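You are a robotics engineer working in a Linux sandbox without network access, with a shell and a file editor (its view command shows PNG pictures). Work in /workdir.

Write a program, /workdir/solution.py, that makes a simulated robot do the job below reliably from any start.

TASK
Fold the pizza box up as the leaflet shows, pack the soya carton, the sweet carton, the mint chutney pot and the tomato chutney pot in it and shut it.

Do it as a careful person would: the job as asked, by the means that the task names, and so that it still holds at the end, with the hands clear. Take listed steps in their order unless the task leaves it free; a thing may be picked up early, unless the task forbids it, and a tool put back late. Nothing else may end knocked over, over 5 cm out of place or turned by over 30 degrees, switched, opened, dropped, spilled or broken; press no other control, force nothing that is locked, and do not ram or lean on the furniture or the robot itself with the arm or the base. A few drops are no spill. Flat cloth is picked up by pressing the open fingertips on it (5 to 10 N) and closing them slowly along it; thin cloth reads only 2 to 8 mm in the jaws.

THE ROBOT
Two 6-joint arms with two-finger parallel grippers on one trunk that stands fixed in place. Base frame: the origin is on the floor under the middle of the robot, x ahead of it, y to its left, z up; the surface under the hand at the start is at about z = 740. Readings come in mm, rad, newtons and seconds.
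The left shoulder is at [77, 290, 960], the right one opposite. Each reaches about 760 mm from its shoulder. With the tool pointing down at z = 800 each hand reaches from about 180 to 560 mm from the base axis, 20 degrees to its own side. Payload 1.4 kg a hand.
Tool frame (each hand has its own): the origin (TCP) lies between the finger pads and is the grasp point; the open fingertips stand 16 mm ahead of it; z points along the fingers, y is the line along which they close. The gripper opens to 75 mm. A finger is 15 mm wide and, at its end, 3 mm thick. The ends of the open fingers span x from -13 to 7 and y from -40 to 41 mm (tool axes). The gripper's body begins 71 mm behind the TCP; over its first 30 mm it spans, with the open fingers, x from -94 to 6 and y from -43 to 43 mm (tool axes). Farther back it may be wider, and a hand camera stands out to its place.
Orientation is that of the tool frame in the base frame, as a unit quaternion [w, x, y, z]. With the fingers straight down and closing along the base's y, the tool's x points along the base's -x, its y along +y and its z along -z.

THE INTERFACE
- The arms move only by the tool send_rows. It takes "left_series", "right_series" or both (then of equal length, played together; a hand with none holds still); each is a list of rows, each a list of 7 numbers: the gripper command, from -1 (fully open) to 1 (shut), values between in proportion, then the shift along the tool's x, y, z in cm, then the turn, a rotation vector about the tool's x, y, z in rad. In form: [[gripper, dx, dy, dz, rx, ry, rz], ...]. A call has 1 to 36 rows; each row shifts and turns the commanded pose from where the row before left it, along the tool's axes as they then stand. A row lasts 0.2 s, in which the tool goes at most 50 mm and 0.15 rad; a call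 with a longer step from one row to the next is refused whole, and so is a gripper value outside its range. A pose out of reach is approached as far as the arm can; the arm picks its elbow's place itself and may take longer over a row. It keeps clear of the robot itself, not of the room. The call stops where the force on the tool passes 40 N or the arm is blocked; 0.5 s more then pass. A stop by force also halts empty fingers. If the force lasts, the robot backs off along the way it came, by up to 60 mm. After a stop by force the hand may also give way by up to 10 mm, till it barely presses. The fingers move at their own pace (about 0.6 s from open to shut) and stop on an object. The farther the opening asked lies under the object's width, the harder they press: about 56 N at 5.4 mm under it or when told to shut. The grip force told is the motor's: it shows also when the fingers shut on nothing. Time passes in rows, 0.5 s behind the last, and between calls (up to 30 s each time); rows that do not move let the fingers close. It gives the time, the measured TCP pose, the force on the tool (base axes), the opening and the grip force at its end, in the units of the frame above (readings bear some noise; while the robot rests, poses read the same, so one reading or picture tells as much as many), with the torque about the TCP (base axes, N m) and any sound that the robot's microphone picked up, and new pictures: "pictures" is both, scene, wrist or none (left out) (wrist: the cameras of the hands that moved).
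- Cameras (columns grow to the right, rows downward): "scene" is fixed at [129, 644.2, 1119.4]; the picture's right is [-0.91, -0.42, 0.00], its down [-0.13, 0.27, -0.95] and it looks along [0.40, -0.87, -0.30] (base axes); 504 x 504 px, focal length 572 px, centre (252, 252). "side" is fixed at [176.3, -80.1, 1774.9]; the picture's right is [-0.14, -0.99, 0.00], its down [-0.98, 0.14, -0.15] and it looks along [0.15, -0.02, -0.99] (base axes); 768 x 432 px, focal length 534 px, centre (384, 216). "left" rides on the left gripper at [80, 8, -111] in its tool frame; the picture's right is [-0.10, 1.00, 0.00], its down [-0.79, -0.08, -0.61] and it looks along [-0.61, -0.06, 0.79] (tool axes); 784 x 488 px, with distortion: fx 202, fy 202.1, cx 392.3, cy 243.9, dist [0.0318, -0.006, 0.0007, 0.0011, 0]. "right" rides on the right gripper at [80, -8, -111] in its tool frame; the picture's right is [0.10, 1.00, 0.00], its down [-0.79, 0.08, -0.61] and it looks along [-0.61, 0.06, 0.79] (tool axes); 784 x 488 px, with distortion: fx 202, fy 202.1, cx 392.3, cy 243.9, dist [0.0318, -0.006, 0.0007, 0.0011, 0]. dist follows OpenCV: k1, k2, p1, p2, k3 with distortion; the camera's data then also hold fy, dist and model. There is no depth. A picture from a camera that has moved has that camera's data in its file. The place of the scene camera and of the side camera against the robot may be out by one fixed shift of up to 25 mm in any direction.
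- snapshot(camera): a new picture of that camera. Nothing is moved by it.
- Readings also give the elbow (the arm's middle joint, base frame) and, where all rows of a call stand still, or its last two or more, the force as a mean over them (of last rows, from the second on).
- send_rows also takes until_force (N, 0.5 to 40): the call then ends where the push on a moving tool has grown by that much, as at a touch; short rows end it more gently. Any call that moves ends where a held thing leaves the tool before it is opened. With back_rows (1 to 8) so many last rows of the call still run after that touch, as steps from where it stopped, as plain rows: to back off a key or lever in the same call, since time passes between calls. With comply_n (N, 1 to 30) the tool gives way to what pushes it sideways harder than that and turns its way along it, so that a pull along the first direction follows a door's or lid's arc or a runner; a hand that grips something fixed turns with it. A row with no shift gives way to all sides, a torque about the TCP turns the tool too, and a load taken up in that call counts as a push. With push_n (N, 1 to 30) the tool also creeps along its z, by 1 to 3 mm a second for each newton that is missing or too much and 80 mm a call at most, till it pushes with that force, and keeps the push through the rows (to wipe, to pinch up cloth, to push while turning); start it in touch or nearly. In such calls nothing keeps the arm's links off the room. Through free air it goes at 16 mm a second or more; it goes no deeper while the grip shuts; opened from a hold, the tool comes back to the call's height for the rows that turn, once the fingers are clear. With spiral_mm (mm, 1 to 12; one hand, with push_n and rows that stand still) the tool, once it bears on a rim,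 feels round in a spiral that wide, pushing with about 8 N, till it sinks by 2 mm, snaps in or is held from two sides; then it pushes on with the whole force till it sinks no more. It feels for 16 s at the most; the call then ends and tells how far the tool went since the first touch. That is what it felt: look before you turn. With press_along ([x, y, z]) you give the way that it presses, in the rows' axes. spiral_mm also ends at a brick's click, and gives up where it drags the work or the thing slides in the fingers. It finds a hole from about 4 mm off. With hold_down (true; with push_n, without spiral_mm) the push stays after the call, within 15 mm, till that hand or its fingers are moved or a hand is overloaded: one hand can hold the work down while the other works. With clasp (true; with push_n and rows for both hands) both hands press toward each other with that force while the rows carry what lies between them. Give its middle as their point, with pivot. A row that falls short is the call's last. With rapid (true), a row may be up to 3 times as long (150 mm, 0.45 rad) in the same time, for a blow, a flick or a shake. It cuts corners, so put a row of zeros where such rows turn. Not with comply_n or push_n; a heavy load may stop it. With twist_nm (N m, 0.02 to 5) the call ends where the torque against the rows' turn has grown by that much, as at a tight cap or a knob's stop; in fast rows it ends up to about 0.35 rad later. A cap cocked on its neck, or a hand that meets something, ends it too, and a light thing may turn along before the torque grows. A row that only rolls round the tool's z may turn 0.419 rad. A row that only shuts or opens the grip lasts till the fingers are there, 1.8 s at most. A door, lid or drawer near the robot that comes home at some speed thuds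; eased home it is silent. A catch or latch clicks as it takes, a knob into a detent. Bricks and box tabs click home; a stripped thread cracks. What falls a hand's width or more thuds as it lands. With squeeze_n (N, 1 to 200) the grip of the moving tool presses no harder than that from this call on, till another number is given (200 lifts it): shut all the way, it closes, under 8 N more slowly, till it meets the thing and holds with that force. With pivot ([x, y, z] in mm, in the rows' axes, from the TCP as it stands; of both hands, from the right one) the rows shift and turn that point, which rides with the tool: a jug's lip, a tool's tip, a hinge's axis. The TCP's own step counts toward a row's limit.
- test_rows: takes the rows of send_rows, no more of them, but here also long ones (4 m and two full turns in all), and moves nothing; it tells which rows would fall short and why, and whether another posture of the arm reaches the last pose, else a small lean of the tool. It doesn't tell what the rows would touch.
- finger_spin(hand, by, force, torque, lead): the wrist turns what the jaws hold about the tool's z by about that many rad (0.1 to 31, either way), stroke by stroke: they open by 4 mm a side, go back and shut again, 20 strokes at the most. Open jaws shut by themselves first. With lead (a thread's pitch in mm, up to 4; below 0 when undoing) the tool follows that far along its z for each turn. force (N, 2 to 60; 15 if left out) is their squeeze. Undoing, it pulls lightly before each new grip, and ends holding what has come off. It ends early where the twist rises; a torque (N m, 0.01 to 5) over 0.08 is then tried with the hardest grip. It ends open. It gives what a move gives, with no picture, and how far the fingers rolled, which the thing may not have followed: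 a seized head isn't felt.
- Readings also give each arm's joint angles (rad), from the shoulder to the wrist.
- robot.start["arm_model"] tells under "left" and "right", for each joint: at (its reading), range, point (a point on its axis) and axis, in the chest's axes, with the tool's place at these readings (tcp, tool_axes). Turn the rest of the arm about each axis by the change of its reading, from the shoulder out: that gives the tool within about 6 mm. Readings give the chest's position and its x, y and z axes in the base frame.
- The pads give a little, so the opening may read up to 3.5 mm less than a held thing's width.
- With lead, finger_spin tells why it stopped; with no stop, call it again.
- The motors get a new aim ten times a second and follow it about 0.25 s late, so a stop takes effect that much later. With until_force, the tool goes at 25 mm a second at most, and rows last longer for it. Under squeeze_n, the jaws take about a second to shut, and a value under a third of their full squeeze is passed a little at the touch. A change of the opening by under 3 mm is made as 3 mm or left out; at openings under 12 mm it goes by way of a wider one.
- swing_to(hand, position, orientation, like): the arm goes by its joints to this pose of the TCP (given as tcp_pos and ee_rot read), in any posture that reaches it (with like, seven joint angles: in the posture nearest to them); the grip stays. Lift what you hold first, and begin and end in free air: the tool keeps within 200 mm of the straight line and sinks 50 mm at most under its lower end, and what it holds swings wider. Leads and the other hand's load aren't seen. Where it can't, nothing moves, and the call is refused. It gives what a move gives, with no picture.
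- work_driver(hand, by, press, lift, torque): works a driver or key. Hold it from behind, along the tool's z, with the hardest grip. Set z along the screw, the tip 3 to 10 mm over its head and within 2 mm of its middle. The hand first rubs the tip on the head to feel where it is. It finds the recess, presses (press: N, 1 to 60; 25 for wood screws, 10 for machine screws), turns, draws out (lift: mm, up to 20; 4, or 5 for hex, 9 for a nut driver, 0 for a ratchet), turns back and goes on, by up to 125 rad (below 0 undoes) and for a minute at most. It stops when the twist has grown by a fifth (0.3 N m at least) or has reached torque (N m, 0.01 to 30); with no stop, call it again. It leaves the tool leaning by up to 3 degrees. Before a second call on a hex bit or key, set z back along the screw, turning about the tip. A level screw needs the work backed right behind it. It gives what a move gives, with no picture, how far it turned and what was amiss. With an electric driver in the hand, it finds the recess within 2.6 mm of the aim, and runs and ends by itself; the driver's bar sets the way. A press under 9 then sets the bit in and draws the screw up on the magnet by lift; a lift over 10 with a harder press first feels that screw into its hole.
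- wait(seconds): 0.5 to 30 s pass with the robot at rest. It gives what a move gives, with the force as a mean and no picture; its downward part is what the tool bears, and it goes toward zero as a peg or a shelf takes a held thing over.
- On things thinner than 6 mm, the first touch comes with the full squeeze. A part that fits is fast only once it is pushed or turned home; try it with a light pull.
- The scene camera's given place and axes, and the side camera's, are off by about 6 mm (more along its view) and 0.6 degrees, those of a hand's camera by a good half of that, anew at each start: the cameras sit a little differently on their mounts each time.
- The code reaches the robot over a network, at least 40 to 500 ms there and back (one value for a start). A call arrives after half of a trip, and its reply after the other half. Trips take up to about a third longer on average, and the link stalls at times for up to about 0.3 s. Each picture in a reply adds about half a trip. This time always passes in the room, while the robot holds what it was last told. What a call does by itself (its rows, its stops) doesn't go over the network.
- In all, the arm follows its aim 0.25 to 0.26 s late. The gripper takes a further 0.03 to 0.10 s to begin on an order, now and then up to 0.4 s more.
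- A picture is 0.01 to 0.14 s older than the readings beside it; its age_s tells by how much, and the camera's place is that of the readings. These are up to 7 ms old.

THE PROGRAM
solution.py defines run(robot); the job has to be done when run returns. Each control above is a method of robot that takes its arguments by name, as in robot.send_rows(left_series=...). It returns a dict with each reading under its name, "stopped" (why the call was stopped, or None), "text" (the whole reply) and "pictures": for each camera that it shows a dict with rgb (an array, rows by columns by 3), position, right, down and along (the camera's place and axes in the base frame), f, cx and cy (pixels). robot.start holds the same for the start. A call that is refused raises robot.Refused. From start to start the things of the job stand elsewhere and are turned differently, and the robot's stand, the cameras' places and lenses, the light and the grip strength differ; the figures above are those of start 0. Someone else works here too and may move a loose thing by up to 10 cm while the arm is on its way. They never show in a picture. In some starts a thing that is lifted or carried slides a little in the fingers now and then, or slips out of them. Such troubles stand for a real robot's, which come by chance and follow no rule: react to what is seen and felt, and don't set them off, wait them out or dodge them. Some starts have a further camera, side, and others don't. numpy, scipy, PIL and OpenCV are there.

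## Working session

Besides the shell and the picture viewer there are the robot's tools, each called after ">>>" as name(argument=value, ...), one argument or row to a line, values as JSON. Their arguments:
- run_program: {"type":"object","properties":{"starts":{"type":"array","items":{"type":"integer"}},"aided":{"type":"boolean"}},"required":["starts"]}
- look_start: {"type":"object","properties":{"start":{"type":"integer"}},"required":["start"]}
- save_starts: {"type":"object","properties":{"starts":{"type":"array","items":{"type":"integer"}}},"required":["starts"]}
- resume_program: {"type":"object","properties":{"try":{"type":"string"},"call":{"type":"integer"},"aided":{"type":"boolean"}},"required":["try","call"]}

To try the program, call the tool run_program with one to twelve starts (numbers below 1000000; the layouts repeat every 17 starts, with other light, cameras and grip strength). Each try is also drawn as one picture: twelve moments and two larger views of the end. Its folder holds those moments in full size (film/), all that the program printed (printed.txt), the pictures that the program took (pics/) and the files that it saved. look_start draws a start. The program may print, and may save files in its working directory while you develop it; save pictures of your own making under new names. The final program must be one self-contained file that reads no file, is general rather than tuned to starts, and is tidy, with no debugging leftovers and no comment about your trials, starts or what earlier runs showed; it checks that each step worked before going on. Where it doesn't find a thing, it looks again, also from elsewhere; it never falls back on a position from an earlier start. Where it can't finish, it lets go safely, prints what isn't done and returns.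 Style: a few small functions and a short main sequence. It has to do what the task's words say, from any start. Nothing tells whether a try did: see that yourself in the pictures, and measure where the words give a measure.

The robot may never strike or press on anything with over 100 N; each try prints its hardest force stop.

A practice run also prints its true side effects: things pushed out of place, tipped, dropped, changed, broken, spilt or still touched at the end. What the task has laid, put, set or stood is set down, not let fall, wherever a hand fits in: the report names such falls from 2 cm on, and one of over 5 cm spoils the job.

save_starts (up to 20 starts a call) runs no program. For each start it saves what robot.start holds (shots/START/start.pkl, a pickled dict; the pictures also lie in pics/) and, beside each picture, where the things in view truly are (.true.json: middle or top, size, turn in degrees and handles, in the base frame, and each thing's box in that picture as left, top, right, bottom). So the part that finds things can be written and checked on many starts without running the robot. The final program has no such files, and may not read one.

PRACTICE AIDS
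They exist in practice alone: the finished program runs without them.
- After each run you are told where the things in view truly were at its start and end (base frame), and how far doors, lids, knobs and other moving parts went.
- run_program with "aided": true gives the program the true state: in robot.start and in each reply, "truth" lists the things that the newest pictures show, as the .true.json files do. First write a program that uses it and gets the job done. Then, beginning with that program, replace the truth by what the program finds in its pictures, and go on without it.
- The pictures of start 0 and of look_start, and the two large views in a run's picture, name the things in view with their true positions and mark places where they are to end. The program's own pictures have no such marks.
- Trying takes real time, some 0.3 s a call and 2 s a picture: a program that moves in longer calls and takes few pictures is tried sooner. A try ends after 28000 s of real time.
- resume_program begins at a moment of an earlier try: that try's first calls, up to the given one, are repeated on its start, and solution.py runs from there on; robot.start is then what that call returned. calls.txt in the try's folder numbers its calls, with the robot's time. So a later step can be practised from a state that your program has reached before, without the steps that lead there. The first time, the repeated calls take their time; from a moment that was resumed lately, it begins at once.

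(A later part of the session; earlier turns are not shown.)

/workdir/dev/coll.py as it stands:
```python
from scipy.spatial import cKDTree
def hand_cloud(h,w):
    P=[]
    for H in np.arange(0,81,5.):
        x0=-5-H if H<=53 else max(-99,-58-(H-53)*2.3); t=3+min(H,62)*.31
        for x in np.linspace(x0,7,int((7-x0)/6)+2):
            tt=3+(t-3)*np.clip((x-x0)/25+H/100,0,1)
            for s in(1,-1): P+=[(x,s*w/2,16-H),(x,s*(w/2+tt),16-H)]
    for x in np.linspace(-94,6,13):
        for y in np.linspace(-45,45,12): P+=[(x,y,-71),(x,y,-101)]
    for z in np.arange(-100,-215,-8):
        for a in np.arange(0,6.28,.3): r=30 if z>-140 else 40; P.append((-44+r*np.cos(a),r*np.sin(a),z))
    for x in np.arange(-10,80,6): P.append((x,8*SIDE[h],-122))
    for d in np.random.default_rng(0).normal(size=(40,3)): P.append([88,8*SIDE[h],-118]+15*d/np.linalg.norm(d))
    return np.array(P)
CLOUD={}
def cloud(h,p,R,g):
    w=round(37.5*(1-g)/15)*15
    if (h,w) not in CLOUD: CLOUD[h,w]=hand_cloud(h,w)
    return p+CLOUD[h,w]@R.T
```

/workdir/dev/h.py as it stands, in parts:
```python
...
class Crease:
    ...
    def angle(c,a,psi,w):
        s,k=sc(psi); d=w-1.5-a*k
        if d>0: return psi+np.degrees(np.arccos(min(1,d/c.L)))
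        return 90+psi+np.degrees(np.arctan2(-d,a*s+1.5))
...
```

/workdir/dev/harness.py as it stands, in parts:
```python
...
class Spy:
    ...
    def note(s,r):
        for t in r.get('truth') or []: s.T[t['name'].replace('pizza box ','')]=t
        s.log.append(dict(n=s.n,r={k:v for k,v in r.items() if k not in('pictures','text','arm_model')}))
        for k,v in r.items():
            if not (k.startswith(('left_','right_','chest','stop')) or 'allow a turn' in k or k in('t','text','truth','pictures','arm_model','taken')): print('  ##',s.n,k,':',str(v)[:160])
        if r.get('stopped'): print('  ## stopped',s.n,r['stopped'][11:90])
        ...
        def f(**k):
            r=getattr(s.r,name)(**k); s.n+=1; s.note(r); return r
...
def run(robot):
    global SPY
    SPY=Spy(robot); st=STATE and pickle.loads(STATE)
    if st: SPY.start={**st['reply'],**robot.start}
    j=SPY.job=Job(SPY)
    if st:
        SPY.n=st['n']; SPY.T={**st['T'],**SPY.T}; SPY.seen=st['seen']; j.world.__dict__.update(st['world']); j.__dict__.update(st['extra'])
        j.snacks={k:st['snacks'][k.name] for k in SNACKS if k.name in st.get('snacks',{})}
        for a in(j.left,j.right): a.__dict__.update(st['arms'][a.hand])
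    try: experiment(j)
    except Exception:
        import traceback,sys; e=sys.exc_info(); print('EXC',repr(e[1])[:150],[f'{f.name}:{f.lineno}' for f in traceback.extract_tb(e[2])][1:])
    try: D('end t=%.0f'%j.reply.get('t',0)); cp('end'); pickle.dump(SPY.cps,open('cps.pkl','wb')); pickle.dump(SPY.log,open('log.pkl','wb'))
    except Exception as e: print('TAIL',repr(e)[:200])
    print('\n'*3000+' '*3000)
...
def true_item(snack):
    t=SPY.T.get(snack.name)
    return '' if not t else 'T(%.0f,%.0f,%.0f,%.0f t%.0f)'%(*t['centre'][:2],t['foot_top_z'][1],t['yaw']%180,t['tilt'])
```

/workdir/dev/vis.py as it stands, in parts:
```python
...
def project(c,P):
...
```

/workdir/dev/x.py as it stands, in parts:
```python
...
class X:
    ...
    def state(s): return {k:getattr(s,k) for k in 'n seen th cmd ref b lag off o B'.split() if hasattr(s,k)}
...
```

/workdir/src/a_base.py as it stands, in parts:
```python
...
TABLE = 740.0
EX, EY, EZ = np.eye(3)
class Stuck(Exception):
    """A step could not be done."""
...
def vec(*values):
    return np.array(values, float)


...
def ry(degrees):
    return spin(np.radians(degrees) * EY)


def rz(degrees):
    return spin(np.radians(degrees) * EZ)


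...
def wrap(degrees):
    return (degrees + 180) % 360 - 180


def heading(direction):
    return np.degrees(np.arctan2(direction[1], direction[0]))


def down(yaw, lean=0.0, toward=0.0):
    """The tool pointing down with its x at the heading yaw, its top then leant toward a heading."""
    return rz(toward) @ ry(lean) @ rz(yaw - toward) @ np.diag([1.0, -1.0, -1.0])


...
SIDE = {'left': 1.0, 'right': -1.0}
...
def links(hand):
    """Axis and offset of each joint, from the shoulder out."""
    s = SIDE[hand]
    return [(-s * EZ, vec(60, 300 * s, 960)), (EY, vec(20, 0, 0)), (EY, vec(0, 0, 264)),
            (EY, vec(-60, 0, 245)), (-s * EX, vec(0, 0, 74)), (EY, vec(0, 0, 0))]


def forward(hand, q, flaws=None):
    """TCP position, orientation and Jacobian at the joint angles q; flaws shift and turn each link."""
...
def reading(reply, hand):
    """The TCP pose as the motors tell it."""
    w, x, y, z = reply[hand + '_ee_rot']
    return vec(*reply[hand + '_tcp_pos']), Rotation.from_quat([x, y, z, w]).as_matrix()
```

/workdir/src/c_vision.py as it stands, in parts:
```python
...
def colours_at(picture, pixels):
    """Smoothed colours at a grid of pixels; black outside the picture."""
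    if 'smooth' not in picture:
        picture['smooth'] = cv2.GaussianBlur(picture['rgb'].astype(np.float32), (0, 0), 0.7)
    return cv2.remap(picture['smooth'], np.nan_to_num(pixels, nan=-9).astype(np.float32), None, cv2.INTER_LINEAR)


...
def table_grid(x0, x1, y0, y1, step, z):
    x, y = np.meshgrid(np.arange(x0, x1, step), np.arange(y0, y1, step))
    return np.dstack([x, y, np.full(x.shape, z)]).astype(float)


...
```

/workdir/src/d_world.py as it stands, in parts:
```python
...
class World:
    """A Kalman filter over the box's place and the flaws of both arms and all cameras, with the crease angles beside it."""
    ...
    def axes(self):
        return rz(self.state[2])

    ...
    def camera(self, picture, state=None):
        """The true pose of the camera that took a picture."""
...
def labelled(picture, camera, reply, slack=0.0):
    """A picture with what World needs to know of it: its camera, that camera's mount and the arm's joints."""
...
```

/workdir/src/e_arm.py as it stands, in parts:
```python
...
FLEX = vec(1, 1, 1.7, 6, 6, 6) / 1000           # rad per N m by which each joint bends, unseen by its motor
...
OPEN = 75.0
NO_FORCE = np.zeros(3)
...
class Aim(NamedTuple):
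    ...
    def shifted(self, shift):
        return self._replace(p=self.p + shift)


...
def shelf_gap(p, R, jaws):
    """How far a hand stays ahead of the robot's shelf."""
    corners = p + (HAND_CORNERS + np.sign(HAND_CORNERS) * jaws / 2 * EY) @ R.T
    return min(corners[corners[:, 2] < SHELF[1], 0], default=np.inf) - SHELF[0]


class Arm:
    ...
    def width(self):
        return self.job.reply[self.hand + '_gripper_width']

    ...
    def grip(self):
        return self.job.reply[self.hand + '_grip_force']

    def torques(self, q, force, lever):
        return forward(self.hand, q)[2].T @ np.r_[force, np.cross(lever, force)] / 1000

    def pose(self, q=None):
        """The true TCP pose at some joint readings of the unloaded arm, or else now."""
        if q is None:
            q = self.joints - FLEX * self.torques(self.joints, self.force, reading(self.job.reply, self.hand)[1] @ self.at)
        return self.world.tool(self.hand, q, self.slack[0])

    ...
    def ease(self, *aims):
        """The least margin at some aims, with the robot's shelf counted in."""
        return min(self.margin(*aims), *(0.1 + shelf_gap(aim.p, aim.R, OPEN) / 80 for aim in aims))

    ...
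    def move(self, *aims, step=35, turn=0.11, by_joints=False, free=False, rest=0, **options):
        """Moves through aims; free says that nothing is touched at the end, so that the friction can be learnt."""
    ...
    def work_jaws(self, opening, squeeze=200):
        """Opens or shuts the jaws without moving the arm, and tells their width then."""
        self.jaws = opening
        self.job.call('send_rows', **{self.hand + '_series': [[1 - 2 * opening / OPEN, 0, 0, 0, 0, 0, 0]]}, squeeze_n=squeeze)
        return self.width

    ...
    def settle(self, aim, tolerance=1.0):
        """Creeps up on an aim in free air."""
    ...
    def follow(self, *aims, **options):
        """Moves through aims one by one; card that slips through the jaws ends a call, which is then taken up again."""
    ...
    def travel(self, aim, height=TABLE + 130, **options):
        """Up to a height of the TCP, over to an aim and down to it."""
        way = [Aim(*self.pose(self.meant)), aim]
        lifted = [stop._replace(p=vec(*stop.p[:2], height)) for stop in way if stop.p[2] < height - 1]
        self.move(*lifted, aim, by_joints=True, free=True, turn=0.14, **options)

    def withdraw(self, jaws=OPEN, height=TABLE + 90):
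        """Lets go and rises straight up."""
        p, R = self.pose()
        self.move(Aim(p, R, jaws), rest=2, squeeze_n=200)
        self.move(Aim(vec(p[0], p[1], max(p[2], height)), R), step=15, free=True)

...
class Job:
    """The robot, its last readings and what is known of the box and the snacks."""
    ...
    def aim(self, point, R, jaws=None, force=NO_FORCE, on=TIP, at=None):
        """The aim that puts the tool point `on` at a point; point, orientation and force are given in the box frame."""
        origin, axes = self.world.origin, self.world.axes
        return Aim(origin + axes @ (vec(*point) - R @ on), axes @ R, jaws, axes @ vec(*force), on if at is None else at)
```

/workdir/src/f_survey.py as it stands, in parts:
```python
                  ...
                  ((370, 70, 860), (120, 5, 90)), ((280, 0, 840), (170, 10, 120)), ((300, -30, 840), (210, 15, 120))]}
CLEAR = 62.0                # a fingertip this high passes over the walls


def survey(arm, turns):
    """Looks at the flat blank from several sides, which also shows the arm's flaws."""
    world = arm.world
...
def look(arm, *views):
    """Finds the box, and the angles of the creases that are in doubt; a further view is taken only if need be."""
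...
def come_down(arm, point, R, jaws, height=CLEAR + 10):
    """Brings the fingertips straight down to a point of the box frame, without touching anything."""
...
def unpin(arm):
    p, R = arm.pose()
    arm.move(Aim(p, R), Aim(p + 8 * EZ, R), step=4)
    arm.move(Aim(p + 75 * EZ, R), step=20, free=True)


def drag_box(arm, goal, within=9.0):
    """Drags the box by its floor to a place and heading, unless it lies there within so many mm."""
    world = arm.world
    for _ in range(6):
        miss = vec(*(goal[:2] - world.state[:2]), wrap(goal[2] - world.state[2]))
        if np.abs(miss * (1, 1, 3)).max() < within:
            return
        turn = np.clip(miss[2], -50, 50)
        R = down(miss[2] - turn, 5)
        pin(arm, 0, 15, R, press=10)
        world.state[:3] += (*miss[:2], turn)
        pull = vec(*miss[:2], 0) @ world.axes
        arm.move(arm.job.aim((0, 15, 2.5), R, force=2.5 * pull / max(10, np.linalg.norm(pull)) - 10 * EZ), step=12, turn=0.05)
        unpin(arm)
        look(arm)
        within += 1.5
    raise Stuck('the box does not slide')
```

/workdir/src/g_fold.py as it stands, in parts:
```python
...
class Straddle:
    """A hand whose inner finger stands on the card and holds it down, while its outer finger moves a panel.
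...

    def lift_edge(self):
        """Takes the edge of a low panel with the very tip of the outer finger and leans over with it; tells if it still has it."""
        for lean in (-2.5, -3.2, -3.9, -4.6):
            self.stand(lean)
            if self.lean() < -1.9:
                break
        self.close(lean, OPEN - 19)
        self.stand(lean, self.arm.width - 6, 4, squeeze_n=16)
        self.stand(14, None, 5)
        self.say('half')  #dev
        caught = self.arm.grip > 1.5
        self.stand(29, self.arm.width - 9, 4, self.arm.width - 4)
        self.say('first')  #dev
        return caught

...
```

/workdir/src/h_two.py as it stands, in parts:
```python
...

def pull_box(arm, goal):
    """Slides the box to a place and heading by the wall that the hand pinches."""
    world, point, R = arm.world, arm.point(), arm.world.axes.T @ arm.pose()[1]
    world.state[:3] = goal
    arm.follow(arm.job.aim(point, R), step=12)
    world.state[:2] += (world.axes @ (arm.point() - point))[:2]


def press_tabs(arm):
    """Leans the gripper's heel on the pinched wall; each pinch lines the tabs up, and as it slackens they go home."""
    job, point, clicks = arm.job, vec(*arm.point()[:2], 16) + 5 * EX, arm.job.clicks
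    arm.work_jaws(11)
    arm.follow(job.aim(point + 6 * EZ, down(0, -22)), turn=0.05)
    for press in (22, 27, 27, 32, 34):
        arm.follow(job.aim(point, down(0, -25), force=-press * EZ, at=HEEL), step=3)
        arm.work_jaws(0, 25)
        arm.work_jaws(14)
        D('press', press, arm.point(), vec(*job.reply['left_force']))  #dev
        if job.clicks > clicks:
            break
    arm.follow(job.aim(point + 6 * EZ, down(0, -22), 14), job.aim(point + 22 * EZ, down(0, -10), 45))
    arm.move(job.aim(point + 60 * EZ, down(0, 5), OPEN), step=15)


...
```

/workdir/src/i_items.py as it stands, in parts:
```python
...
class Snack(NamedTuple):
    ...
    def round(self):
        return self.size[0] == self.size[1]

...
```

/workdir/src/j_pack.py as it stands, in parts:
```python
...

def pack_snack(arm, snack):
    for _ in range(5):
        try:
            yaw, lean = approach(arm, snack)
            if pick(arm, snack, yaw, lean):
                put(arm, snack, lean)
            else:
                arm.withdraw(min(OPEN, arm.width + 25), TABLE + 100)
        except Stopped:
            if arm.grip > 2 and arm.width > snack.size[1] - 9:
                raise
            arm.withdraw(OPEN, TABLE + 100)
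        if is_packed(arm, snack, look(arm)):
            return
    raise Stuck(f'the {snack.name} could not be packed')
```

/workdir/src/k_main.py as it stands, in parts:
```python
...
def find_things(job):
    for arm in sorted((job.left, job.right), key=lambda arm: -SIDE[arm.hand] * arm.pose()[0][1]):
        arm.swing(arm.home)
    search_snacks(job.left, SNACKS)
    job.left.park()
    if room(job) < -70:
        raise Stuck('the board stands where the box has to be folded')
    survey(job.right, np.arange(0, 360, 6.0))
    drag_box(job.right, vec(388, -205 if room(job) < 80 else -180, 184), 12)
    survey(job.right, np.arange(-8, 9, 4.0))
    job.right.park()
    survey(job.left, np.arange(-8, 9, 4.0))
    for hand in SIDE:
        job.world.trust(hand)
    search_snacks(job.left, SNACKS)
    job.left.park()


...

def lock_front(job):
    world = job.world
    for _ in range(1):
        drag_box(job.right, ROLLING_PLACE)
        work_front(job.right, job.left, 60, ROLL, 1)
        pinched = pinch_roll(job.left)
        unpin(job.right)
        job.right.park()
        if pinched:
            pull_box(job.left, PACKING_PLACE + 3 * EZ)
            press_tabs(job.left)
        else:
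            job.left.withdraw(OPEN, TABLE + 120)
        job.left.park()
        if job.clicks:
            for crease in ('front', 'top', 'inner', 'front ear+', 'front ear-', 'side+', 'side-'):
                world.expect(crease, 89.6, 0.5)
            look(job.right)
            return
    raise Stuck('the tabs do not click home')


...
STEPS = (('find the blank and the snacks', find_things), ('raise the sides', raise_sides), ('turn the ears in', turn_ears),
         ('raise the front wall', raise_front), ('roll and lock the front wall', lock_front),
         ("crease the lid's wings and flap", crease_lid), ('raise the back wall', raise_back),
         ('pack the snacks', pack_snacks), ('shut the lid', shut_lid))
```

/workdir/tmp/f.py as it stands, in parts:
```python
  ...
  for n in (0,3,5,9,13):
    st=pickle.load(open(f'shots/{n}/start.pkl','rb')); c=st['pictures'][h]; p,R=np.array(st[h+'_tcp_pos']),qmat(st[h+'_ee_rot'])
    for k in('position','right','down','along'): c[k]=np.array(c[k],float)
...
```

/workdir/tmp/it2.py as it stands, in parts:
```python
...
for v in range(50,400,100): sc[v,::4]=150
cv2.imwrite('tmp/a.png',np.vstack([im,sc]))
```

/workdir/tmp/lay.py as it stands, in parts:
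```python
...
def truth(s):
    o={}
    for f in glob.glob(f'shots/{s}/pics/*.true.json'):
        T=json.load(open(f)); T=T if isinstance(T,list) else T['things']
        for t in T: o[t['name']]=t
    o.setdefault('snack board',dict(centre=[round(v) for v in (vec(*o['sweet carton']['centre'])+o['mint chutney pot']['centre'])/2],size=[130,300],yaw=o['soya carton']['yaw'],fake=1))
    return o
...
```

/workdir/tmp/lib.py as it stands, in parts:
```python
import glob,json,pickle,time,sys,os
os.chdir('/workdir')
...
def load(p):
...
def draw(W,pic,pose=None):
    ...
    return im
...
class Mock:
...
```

```bash
cd /workdir && ./pr
```

```text
runs/073_start6
8 sv [397.9 -60.5 171.8]  box(413,-58,0,172,0)
11 pin 10 [ 1.9 15.5  5. ] [-0.3 -0.6 12.5] 
12 0 [ 0.5 -1.8 -0.1] [0. 0.] [-2.8  1.5 11.1] 
13 1 [ 0.1 -5.8  0.2] [ 1. -4.] [2.1 8.1 9.7]  box(414,-62,0,172,0)
14 2 [  1.5 -34.1   0.2] [  1. -26.] [ 1.9  6.9 11.2]  box(414,-84,0,172,0)
17 look 200 [400.2 -85.8 171.8] 
21 pin 10 [-1.1 14.2  3.6] [ 2.1 -0.4 11.1] 
22 0 [ 0.3 -1.7  0.1] [0. 0.] [ 2.4  3.7 11. ] 
23 1 [-0.5 -6.7  0.4] [ 0. -4.] [ 2.   5.2 11.7]  box(414,-89,0,172,0)
24 2 [  0.3 -34.3   0.3] [  1. -25.] [1.6 6.9 7. ]  box(415,-110,0,172,0)
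27 look 199 [ 400.2 -111.5  171.4] 
33 pin 6 [ 0.2 14.5  3.2] [3.  0.7 7.3] 
34 0 [-0.8  0.6  0.6] [0. 0.] [4.8 1.3 7.4] 
35 1 [-7.2  0.6  1.4] [-4.  0.] [5.2 1.6 4.3]  box(411,-111,0,172,0)
36 2 [-36.6   0.5   1.3] [-19.   1.] [5.  0.8 4.6]  box(396,-110,0,173,0)
39 look 192 [ 380.5 -112.2  172.7] 
42 pin 15 [-0.4 14.   3.6] [ 3.6  0.5 16.2] 
43 0 [-0.7 -2.6 -0.2] [0. 0.] [-3.8 -0.6 15.9] 
44 1 [-0.3 -1.5 -0.9] [0. 0.] [-8.8  1.  13.8] 
45 2 [ 7.4 -3.  -1.1] [ 5. -1.] [-11.8   0.6  14.6]  box(400,-111,0,173,0)
48 look 206 [ 389.4 -112.4  172.4]  box(403,-111,1,173,0)
48 end t=90 
```

```bash
cd /workdir && cat tmp/geo.py | head -20; cat > tmp/r3.py <<'E'
exec(open('/workdir/tmp/lay.py').read().split("if __name__")[0])
for s in range(17):
    T=truth(s); b=T['pizza box']; j=Job(Mock(pickle.load(open(f'shots/{s}/start.pkl','rb')))); j.world.state[:3]=*b['centre'][:2],b['yaw']%360
    o=[]
    for arm in (j.right,j.left):
      for side in (-1,1):
        best=[]
        for along in (-50,0,50):
            m=9
            for inset,st in ((20,((-4.6,75),(29,55))),(50,((-1,75),(30,20)))):
                h=Straddle(arm,vec(side*(86.5-inset),along),90-90*side)
                m=min(m,arm.ease(h.aim(1,75,lift=62),*[h.aim(*a) for a in st]))
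            best.append(m)
        o.append(' '.join('%5.2f'%v for v in best))
    print(s,j.world.state[:3],' | '.join(o),T.get('towel',{}).get('centre'))
E
python3 tmp/r3.py
```

```text
exec(open('/workdir/tmp/lib.py').read()); exec(open('/workdir/dev/coll.py').read())
def base(p,R,box):
    A=rz(box[2]); return vec(box[0],box[1],TABLE)+A@p, A@R
def marg(h,tip,R,box):
    p,Rb=base(vec(*tip)-R@TIP,R,box); return inverse(h,p,Rb)[1]
def cl(h,tip,R,w): return cloud(h,vec(*tip)-R@TIP,R,1-w/37.5)
def clear(a,b): return cKDTree(a).query(b)[0].min()
def shelf(c,box):
    q=vec(box[0],box[1],TABLE)+c@rz(box[2]).T; m=q[:,2]<865
    return (q[m,0]-192).min() if m.any() else 99
def earpath(s,e,r=42,a0=-35,a1=118,z=24,n=7):
    return [vec(86.5*s-s*r*sincos(a)[0],88.2*e+e*r*sincos(a)[1],z) for a in np.linspace(a0,a1,n)]
0 [ 365. -182.  203.]  0.51  0.54  0.48 | -0.34  0.24  0.36 | -0.42 -0.73 -1.04 | -0.32 -0.64 -0.96 None
1 [ 392. -124.  209.]  0.18  0.22  0.17 | -0.08  0.22  0.20 | -0.20 -0.52 -0.83 | -0.11 -0.43 -0.75 None
2 [366.   5. 162.] -0.27 -0.06  0.26 | -0.13  0.15 -0.00 | -0.06 -0.14 -0.29 |  0.08 -0.04 -0.27 None
3 [ 412. -172.  194.]  0.14  0.21  0.23 |  0.18  0.22  0.23 | -0.71 -0.99 -1.28 | -0.57 -0.86 -1.16 None
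4 [ 415. -174.  184.]  0.07  0.18  0.26 |  0.15  0.21  0.25 | -0.85 -1.11 -1.37 | -0.68 -0.94 -1.21 None
5 [ 357. -129.  171.]  0.24  0.44  0.61 |  0.11  0.01 -0.08 | -0.50 -0.71 -0.94 | -0.29 -0.51 -0.75 None
6 [413. -58. 172.] -0.32 -0.11  0.08 | -0.20  0.03  0.19 | -0.45 -0.63 -0.82 | -0.26 -0.40 -0.61 None
7 [ 480. -217.  163.] -0.32 -0.16 -0.06 | -0.26 -0.05  0.08 | -1.56 -1.73 -1.91 | -1.32 -1.50 -1.69 None
8 [426. -42. 225.] -0.23 -0.29 -0.37 | -0.16 -0.33 -0.31 |  0.12 -0.20 -0.52 |  0.16 -0.16 -0.49 None
9 [ 274. -312.  139.]  0.54  0.16 -0.25 | -0.38 -0.79 -1.20 | -1.47 -1.62 -1.78 | -1.22 -1.38 -1.63 [306.0, -610.0, 763.0]
10 [ 432. -262.  174.]  0.11  0.20  0.26 |  0.17  0.22  0.25 | -1.46 -1.70 -1.94 | -1.27 -1.51 -1.76 None
11 [ 470. -152.  162.] -0.38 -0.18 -0.06 | -0.22 -0.08  0.11 | -1.22 -1.37 -1.53 | -0.97 -1.13 -1.30 None
12 [ 515. -134.  162.] -0.70 -0.50 -0.33 | -0.49 -0.28 -0.26 | -1.37 -1.50 -1.65 | -1.11 -1.25 -1.40 None
13 [ 392. -180.  188.]  0.24  0.34  0.40 |  0.26  0.30  0.32 | -0.73 -1.00 -1.28 | -0.57 -0.85 -1.14 None
14 [427. -91. 209.] -0.14 -0.09 -0.13 | -0.04  0.01 -0.02 | -0.26 -0.56 -0.86 | -0.14 -0.45 -0.76 None
15 [478. -81. 192.] -0.56 -0.46 -0.37 | -0.30 -0.31 -0.33 | -0.71 -0.95 -1.20 | -0.52 -0.78 -1.04 None
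16 [329. -75. 183.]  0.19  0.38  0.54 | -0.37 -0.34 -0.31 |  0.00 -0.24 -0.50 | -0.38 -0.35 -0.34 None
```

```bash
cd /workdir && cat > tmp/top.py <<'E'
exec(open('/workdir/tmp/lay.py').read().split("if __name__")[0])
ims=[]
for s in range(17):
    st=pickle.load(open(f'shots/{s}/start.pkl','rb')); W=World()
    g=table_grid(100,900,-750,550,4.,TABLE); acc=np.zeros(g.shape,np.float32); bw=np.zeros(g.shape[:2])
    for c,p in st['pictures'].items():
        pic=labelled(p,c,st); cam=W.camera(pic); col=colours_at(pic,project(pic,cam,g)); d=g-cam[0]; r=np.linalg.norm(d,axis=2)
        w=(col.sum(2)>0)*(-d[...,2]/r)*pic['f']**2/r**2*(0.02+(col.mean(2)>70)); m=w>bw; acc[m]=col[m]; bw[m]=w[m]
    im=np.ascontiguousarray(acc.transpose(1,0,2)[::-1,::-1,::-1].astype(np.uint8)); cv2.putText(im,str(s),(5,20),0,.7,(0,0,255),2); ims.append(im)
ims+=[ims[0]*0]*3
cv2.imwrite('tmp/a.png',np.vstack([np.hstack(ims[i:i+4]) for i in range(0,20,4)]))
E
python3 tmp/top.py
```

```text
(no output)
```

View /workdir/tmp/a.png

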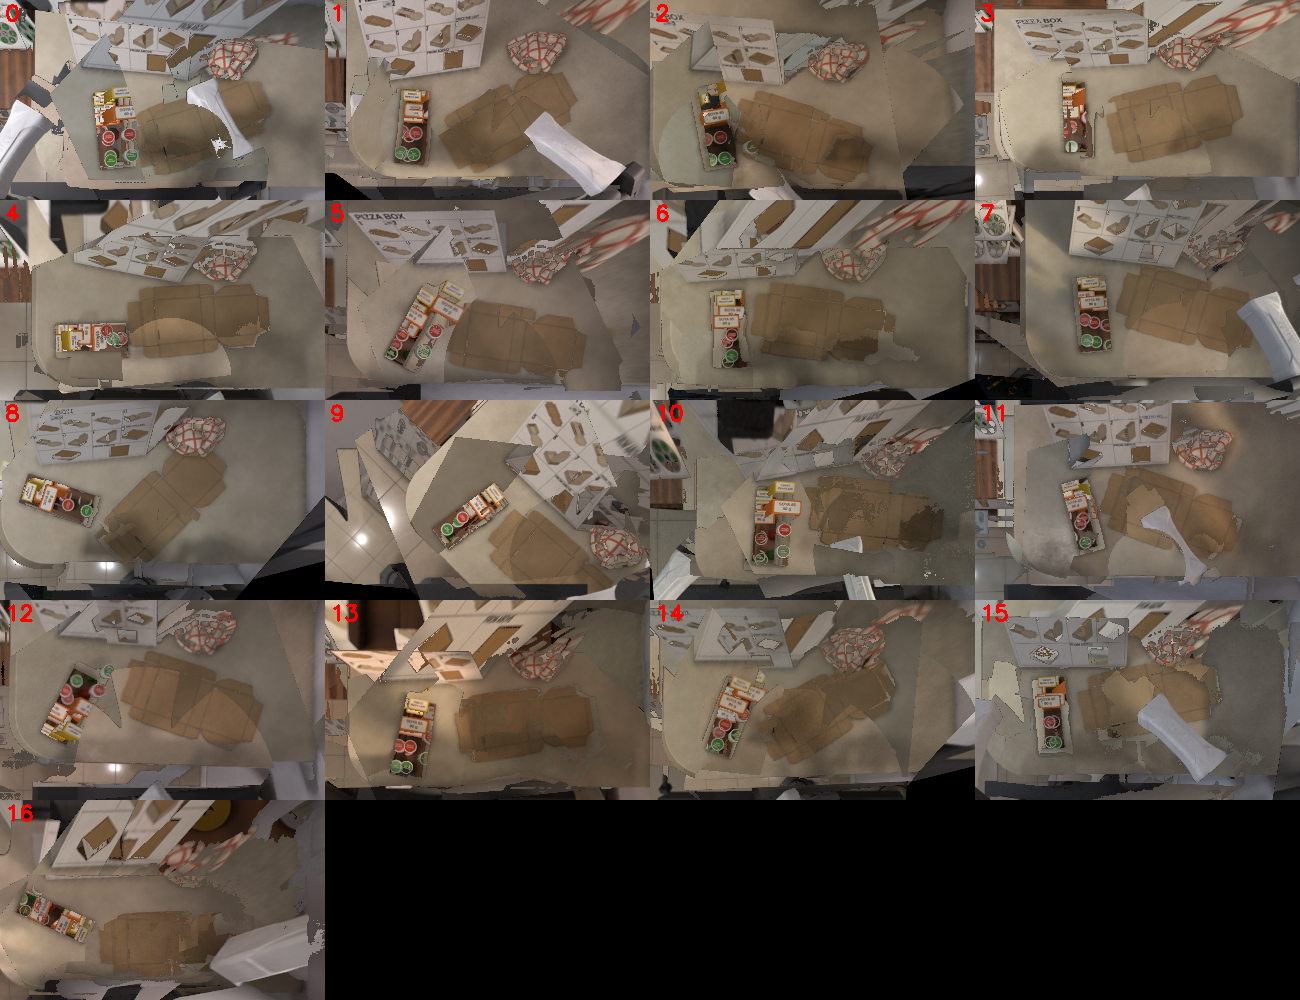

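```bash
cd /workdir && python3 - <<'E'
p='src/f_survey.py'; s=open(p).read()
i=s.index('def drag_box')
s=s[:i]+'''def off(place, goal):
    """How far a place (x, y and heading) of the box is from another, a degree counting as 3 mm."""
    return np.linalg.norm([*(goal - place)[:2], 3 * wrap(goal[2] - place[2])])


def shoved(place, seat, way):
    """The places through which the flat blank slides as a point of it is pushed at a heading, one for each 5 mm."""
    yaw, step, contact = place[2], rz(way) @ (5 * EX), vec(*place[:2], 0) + rz(place[2]) @ seat
    for _ in range(28):
        lever, contact = rz(yaw) @ (seat - BLANK_MIDDLE), contact + step
        yaw += np.degrees(np.cross(lever, step)[2] / (BLANK_SPREAD ** 2 + lever @ lever))
        yield vec(*(contact - rz(yaw) @ seat)[:2], yaw)


def best_shove(arm, goal):
    """The aims of the push within reach that brings the flat blank nearest to a place: into a notch, and on with it."""
    job, place = arm.job, arm.world.state[:3]
    shoves = [(*min((off(after, goal), 5 * count) for count, after in enumerate(shoved(place, seat, way), 1)), way, mouth, seat)
              for mouth, seat in (*NOTCHES, *NOTCHES * (-1, 1, 1))
              for way in place[2] + heading(BLANK_MIDDLE - seat) + np.arange(-75, 76, 7.5)]
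    for _, length, way, mouth, seat in sorted(shoves, key=lambda shove: shove[0]):
        inward, along = links(arm.hand)[0][1] - job.aim(seat, np.eye(3)).p, rz(way - place[2]) @ EX
        yaw = heading(inward) - place[2]
        R = down(yaw, np.interp(np.hypot(*inward[:2]), (380, 600), (3, 34)), yaw)
        aims = [job.aim(point, R, 0, force, vec(6, 0, 16)) for point, force in (
            (mouth + 15 * EZ, NO_FORCE), (mouth, -2 * EZ), (seat, (seat - mouth) / 12 - 2 * EZ), (seat + length * along, 2.5 * along - 2 * EZ))]
        if arm.ease(aims[0].shifted(50 * EZ), *aims) > 0.08:
            D('shove', seat[:2], wrap(way), length, list(shoved(place, seat, way))[length // 5 - 1])  #dev
            return aims
    raise Stuck('the blank is out of reach')


def shove_blank(arm, goal):
    """Pushes the flat blank toward a place, with the shut fingertips sliding on the table."""
    over, *stroke = best_shove(arm, goal)
    arm.travel(over.shifted(50 * EZ), height=0, squeeze_n=200)
    arm.move(over, step=15, free=True)
    arm.settle(over, 2)
    arm.move(*stroke, step=8)
    D('shoved', arm.pose()[0] - stroke[-1].p)  #dev
    unpin(arm)


def pull_box(arm, goal):
    """Slides the box to a place by the wall that the hand pinches."""
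    world, point, R = arm.world, arm.point(), arm.world.axes.T @ arm.pose()[1]
    world.state[:3] = goal
    arm.follow(arm.job.aim(point, R), step=12)
    arm.settle(arm.job.aim(point, R), 4)
    world.state[:2] += (world.axes @ (arm.point() - point))[:2]


def carry_box(arm, goal):
    """Takes the box by its far side and slides it to a place."""
    come_down(arm, (-88, 30, 26), ry(8) @ down(90), 45)
    if 1 < arm.work_jaws(0, 20) < 6:
        pull_box(arm, goal)
    arm.withdraw(45)


def place_box(arm, goal, within=10.0):
    """Brings the box to a place, unless it lies there within so many mm."""
    for tries in range(12):
        if off(arm.world.state[:3], goal) < within + tries:
            return
        (carry_box if arm.world.angle('side-') > 70 else shove_blank)(arm, goal)
        look(arm)
    raise Stuck('the box does not slide')
'''
s=s.replace('''CLEAR = 62.0                # a fingertip this high passes over the walls
''','''CLEAR = 62.0                # a fingertip this high passes over the walls
BLANK_MIDDLE = vec(0, 72, 0)
BLANK_SPREAD = 145.0        # how far the flat blank's weight lies from its middle
NOTCHES = vec(((129, 165, 0), (106, 153, 0)), ((106, -168, 0), (90, -151, 0)), ((100, 328, 0), (83, 313, 0)))   # mouth and seat
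''')
open(p,'w').write(s)
p='src/h_two.py'; s=open(p).read()
i=s.index('def pull_box'); k=s.index('def press_tabs'); s=s[:i]+s[k:]; open(p,'w').write(s)
E
sed -i 's/drag_box/place_box/g' src/*.py; sed -i 's/-180, 184), 12)/-180, 184), 16)/' src/k_main.py
cat > tmp/r4.py <<'E'
exec(open('/workdir/tmp/lay.py').read().split("if __name__")[0])
for s in range(17):
    T=truth(s); b=T['pizza box']; j=Job(Mock(pickle.load(open(f'shots/{s}/start.pkl','rb')))); j.world.state[:3]=*b['centre'][:2],b['yaw']%360
    o=[]; g=vec(388,-180,184)
    def D(tag,seat,way,l,after): global nxt; nxt=after; o.append('%s%s%d/%d(%.0f,%.0f,%.0f)'%('ABC'[[153,-151,313].index(seat[1])],'+-'[int(seat[0]<0)],way,l,*after))
    for k in range(12):
        if off(j.world.state[:3],g)<16+k: break
        best_shove(j.right,g); j.world.state[:3]=nxt
    print(s,*o)
j.world.state[:3]=g
for P in ((388,-180,184),(388,-225,184),(372,-170,187),(365,-100,182),(405,-170,180),(385,-90,185)):
    j.world.state[:3]=P; print(P,[round(j.right.ease(*[j.aim((-88,30,z),ry(8)@down(y)) for z in (26,72,114)]),2) for y in (90,-90)])
E
time python3 tmp/r4.py
```

```text
0 B--13/80(402,-191,189) C-178/35(394,-179,184)
1 A--113/130(392,-180,184)
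2 B+-101/140(362,-126,170) B+-108/75(359,-188,177) C-30/35(357,-178,183) B--34/20(364,-184,179) C-33/20(363,-178,183) B--34/15(369,-183,180) C+3/30(372,-175,185)
3 A--143/55(391,-183,184)
4 A-176/25(397,-168,181)
5 B+-99/65(359,-187,176) C-29/40(358,-176,182) B--34/20(365,-182,179) C-32/20(364,-177,182) B--34/15(370,-181,180) C-33/15(369,-177,182)
6 B+-106/140(413,-170,187) A--165/30(395,-169,182)
7 B-156/140(412,-203,187) C-146/40(398,-174,184)
8 B--36/140(494,-132,210) C+176/140(486,-114,187) A--157/110(436,-123,168) B+-140/120(396,-171,187)
9 B-132/140(218,-272,163) B--53/5(219,-274,162) B--54/5(220,-276,162) B--55/5(221,-278,161) B--56/5(222,-280,160) B--57/5(223,-282,159) B--57/5(224,-285,158) B-151/5(222,-284,159) B--57/5(223,-286,158) B-151/5(220,-286,159) B--57/5(221,-288,158) B-151/5(218,-288,159)
10 A-99/95(383,-192,187)
11 B+-161/140(405,-166,186) A--151/25(394,-170,182)
12 B+-153/140(456,-166,186) A-178/65(409,-151,179) B--150/40(386,-177,183)
13
14 A--120/140(411,-145,182) B--132/45(389,-182,185)
15 A--145/140(433,-114,166) B+-134/130(396,-179,186)
16 B--71/110(331,-156,170) B+-78/35(338,-191,170) C-23/85(337,-173,184) B--32/45(354,-185,176) C-30/35(353,-176,182) B--34/25(362,-183,178) C-31/25(361,-176,182) B--34/15(366,-181,179) C-33/15(365,-176,182)
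(388, -180, 184) [np.float64(0.64), np.float64(0.43)]
(388, -225, 184) [np.float64(0.65), np.float64(0.54)]
(372, -170, 187) [np.float64(0.66), np.float64(0.44)]
(365, -100, 182) [np.float64(0.59), np.float64(0.19)]
(405, -170, 180) [np.float64(0.58), np.float64(0.35)]
(385, -90, 185) [np.float64(0.47), np.float64(0.23)]
real	0m36.923s
user	0m36.764s
sys	0m0.234s
```

```bash
cd /workdir && python3 - <<'E'
p='src/f_survey.py'; s=open(p).read()
s=s.replace("""    return np.linalg.norm([*(goal - place)[:2], 3 * wrap(goal[2] - place[2])])""","""    shift = goal - place + (rz(goal[2]) - rz(place[2])) @ BLANK_MIDDLE
    return np.linalg.norm([*shift[:2], 2.6 * wrap(goal[2] - place[2])])""").replace("a degree counting as 3 mm","as the mean way of its points")
i=s.index("        inward, along = links"); k=s.index("    raise Stuck('the blank is out of reach')")
s=s[:i]+'''        inward, along = (links(arm.hand)[0][1] - arm.world.origin) @ arm.world.axes - seat, rz(way - place[2]) @ EX
        for roll in (0, -80, 80):
            R = down(heading(inward) + roll, np.interp(np.hypot(*inward[:2]), (330, 600), (0, 34)), heading(inward))
            aims = [job.aim(point, R, 0, force, vec(5, 0, 16)) for point, force in (
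                (mouth + 15 * EZ, NO_FORCE), (mouth, -2 * EZ), (seat, (seat - mouth) / 12 - 2 * EZ),
                (seat + length * along, 2.5 * along - 2 * EZ))]
            if arm.ease(aims[0].shifted(50 * EZ), *aims) > 0.08:
                D('shove', seat[:2], wrap(way), length, list(shoved(place, seat, way))[length // 5 - 1])  #dev
                return aims
'''+s[k:]
open(p,'w').write(s)
p='src/e_arm.py'; s=open(p).read()
s=s.replace("shelf_gap(aim.p, aim.R, OPEN) / 80","shelf_gap(aim.p, aim.R, OPEN if aim.jaws is None else aim.jaws) / 80")
open(p,'w').write(s)
E
time python3 tmp/r4.py | head -17
```

```text
0 B--13/80(402,-191,189) C-178/40(394,-177,183)
1 A--113/130(392,-180,184)
2 B+-101/140(362,-126,170) B+-108/80(358,-192,177) A+-2/50(391,-183,184)
3 A--150/55(385,-178,185)
4 A--168/25(400,-172,180)
5 B+-107/75(355,-191,178) A+-1/50(388,-182,185)
6 B+-106/140(413,-170,187) A--158/35(395,-172,181)
7 B-156/140(412,-203,187) A-157/35(382,-188,186)
8 A--112/140(406,-94,199) A--123/130(396,-149,174) B+-126/60(383,-184,182)
9 B-132/140(218,-272,163) A-50/140(231,-209,191) B--26/140(294,-232,166) A-53/140(304,-169,194) B--23/115(356,-187,174) C-27/85(354,-169,188) B--29/45(372,-180,180)
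10 A-99/100(380,-189,188)
11 B-177/130(387,-184,182)
12 B+-153/140(456,-166,186) A--166/70(415,-163,175) B--176/50(386,-178,183)
13
14 A--120/140(411,-145,182) B--132/45(389,-182,185)
15 A--137/140(447,-127,165) B+-142/130(401,-177,186)
16 B--71/95(330,-146,172) B+-83/50(339,-194,173) C-27/115(338,-175,192) B--24/70(368,-189,180) A+7/30(390,-179,183)
real	0m26.469s
user	0m26.425s
sys	0m0.183s
```

```bash
cd /workdir && cat > tmp/dry.py <<'E'
exec(open('/workdir/tmp/lay.py').read().split("if __name__")[0])
import inspect,traceback
class Dry:
    Refused=KeyError
    def __init__(s,n):
        s.start=pickle.load(open(f'shots/{n}/start.pkl','rb')); s.r={k:v for k,v in s.start.items()}; s.n=0; s.t=0
    def put(s,h,p,R): s.r[h+'_tcp_pos']=list(p); s.r[h+'_ee_rot']=list(np.roll(Rotation.from_matrix(R).as_quat(),1))
    def swing_to(s,hand,position,orientation,like): s.r[hand+'_tcp_pos']=position; s.r[hand+'_ee_rot']=orientation; return dict(s.r)
    def snapshot(s,camera): return s.r
    def wait(s,seconds): return dict(s.r)
    def send_rows(s,**k):
        s.n+=1; fr={}; f=sys._getframe()
        while f: fr[f.f_code.co_name]=f; f=f.f_back
        json.dumps(k); s.r['heard']='click' if 'press_tabs' in fr else None
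        for h in SIDE:
            if h+'_series' in k:
                a=getattr(J,h); s.t+=.7+.2*len(k[h+'_series']); s.put(h,*forward(h,a.meant+FLEX*a.torques(a.meant,a.force,forward(h,a.meant)[1]@a.at))[:2]); w=(1-k[h+'_series'][-1][0])*37.5
                thing=8.6 if 'lock_front' in fr else fr['pack_snack'].f_locals['snack'].size[1]-1 if 'pack_snack' in fr else 66 if 'lift_edge' in fr else 3
                s.r[h+'_gripper_width']=max(w,thing); s.r[h+'_grip_force']=10*(w<thing)
        return dict(s.r)
def survey(arm,turns):
    if not arm.world.state[0]: b=T['pizza box']; arm.world.state[:3]=*b['centre'][:2],b['yaw']%360
World.search=World.read_creases=lambda *a:None
def see(s,*a):
    s.angles=np.where(s.doubts>=20,np.where(s.angles>50,86,s.angles),s.angles); s.doubts[:]=1; return True
World.see=see
def spot(snack,pic,cam,around,r):
    t=T[snack.name]; return vec(*t['centre'][:2],t['foot_top_z'][1],t['yaw']%180) if r>100 else vec(*around[:3],J.world.state[2]+snack.place[2])
fit_top=lambda s,p,c,f:f
def D(tag,*a,**k):
    if tag=='shove': J.nxt=a[-1]
    if tag=='shoved': J.world.state[:3]=J.nxt
if os.path.exists('tmp/dry_more.py'): exec(open('tmp/dry_more.py').read())
for n in map(int,sys.argv[1:]):
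    T=truth(n); R=Dry(n); J=Job(R)
    try:
        for what,step in STEPS: step(J); print(R.n,round(R.t),end=' | ')
    except Exception as e: print('EXC',repr(e),[f'{f.name}:{f.lineno}' for f in traceback.extract_tb(e.__traceback__)][1:])
    print(n)
E
time python3 tmp/dry.py 13 6
```

```text
5 11 | 72 136 | 133 284 | 172 362 | 204 423 | 303 606 | 319 645 | 351 711 | 367 748 | 13
17 41 | 84 167 | 145 315 | 184 393 | 216 453 | 315 636 | 331 675 | 363 738 | 379 774 | 6
real	0m28.117s
user	0m28.096s
sys	0m0.147s
```

```bash
cd /workdir && ./mk all
```

```text
(no output)
```

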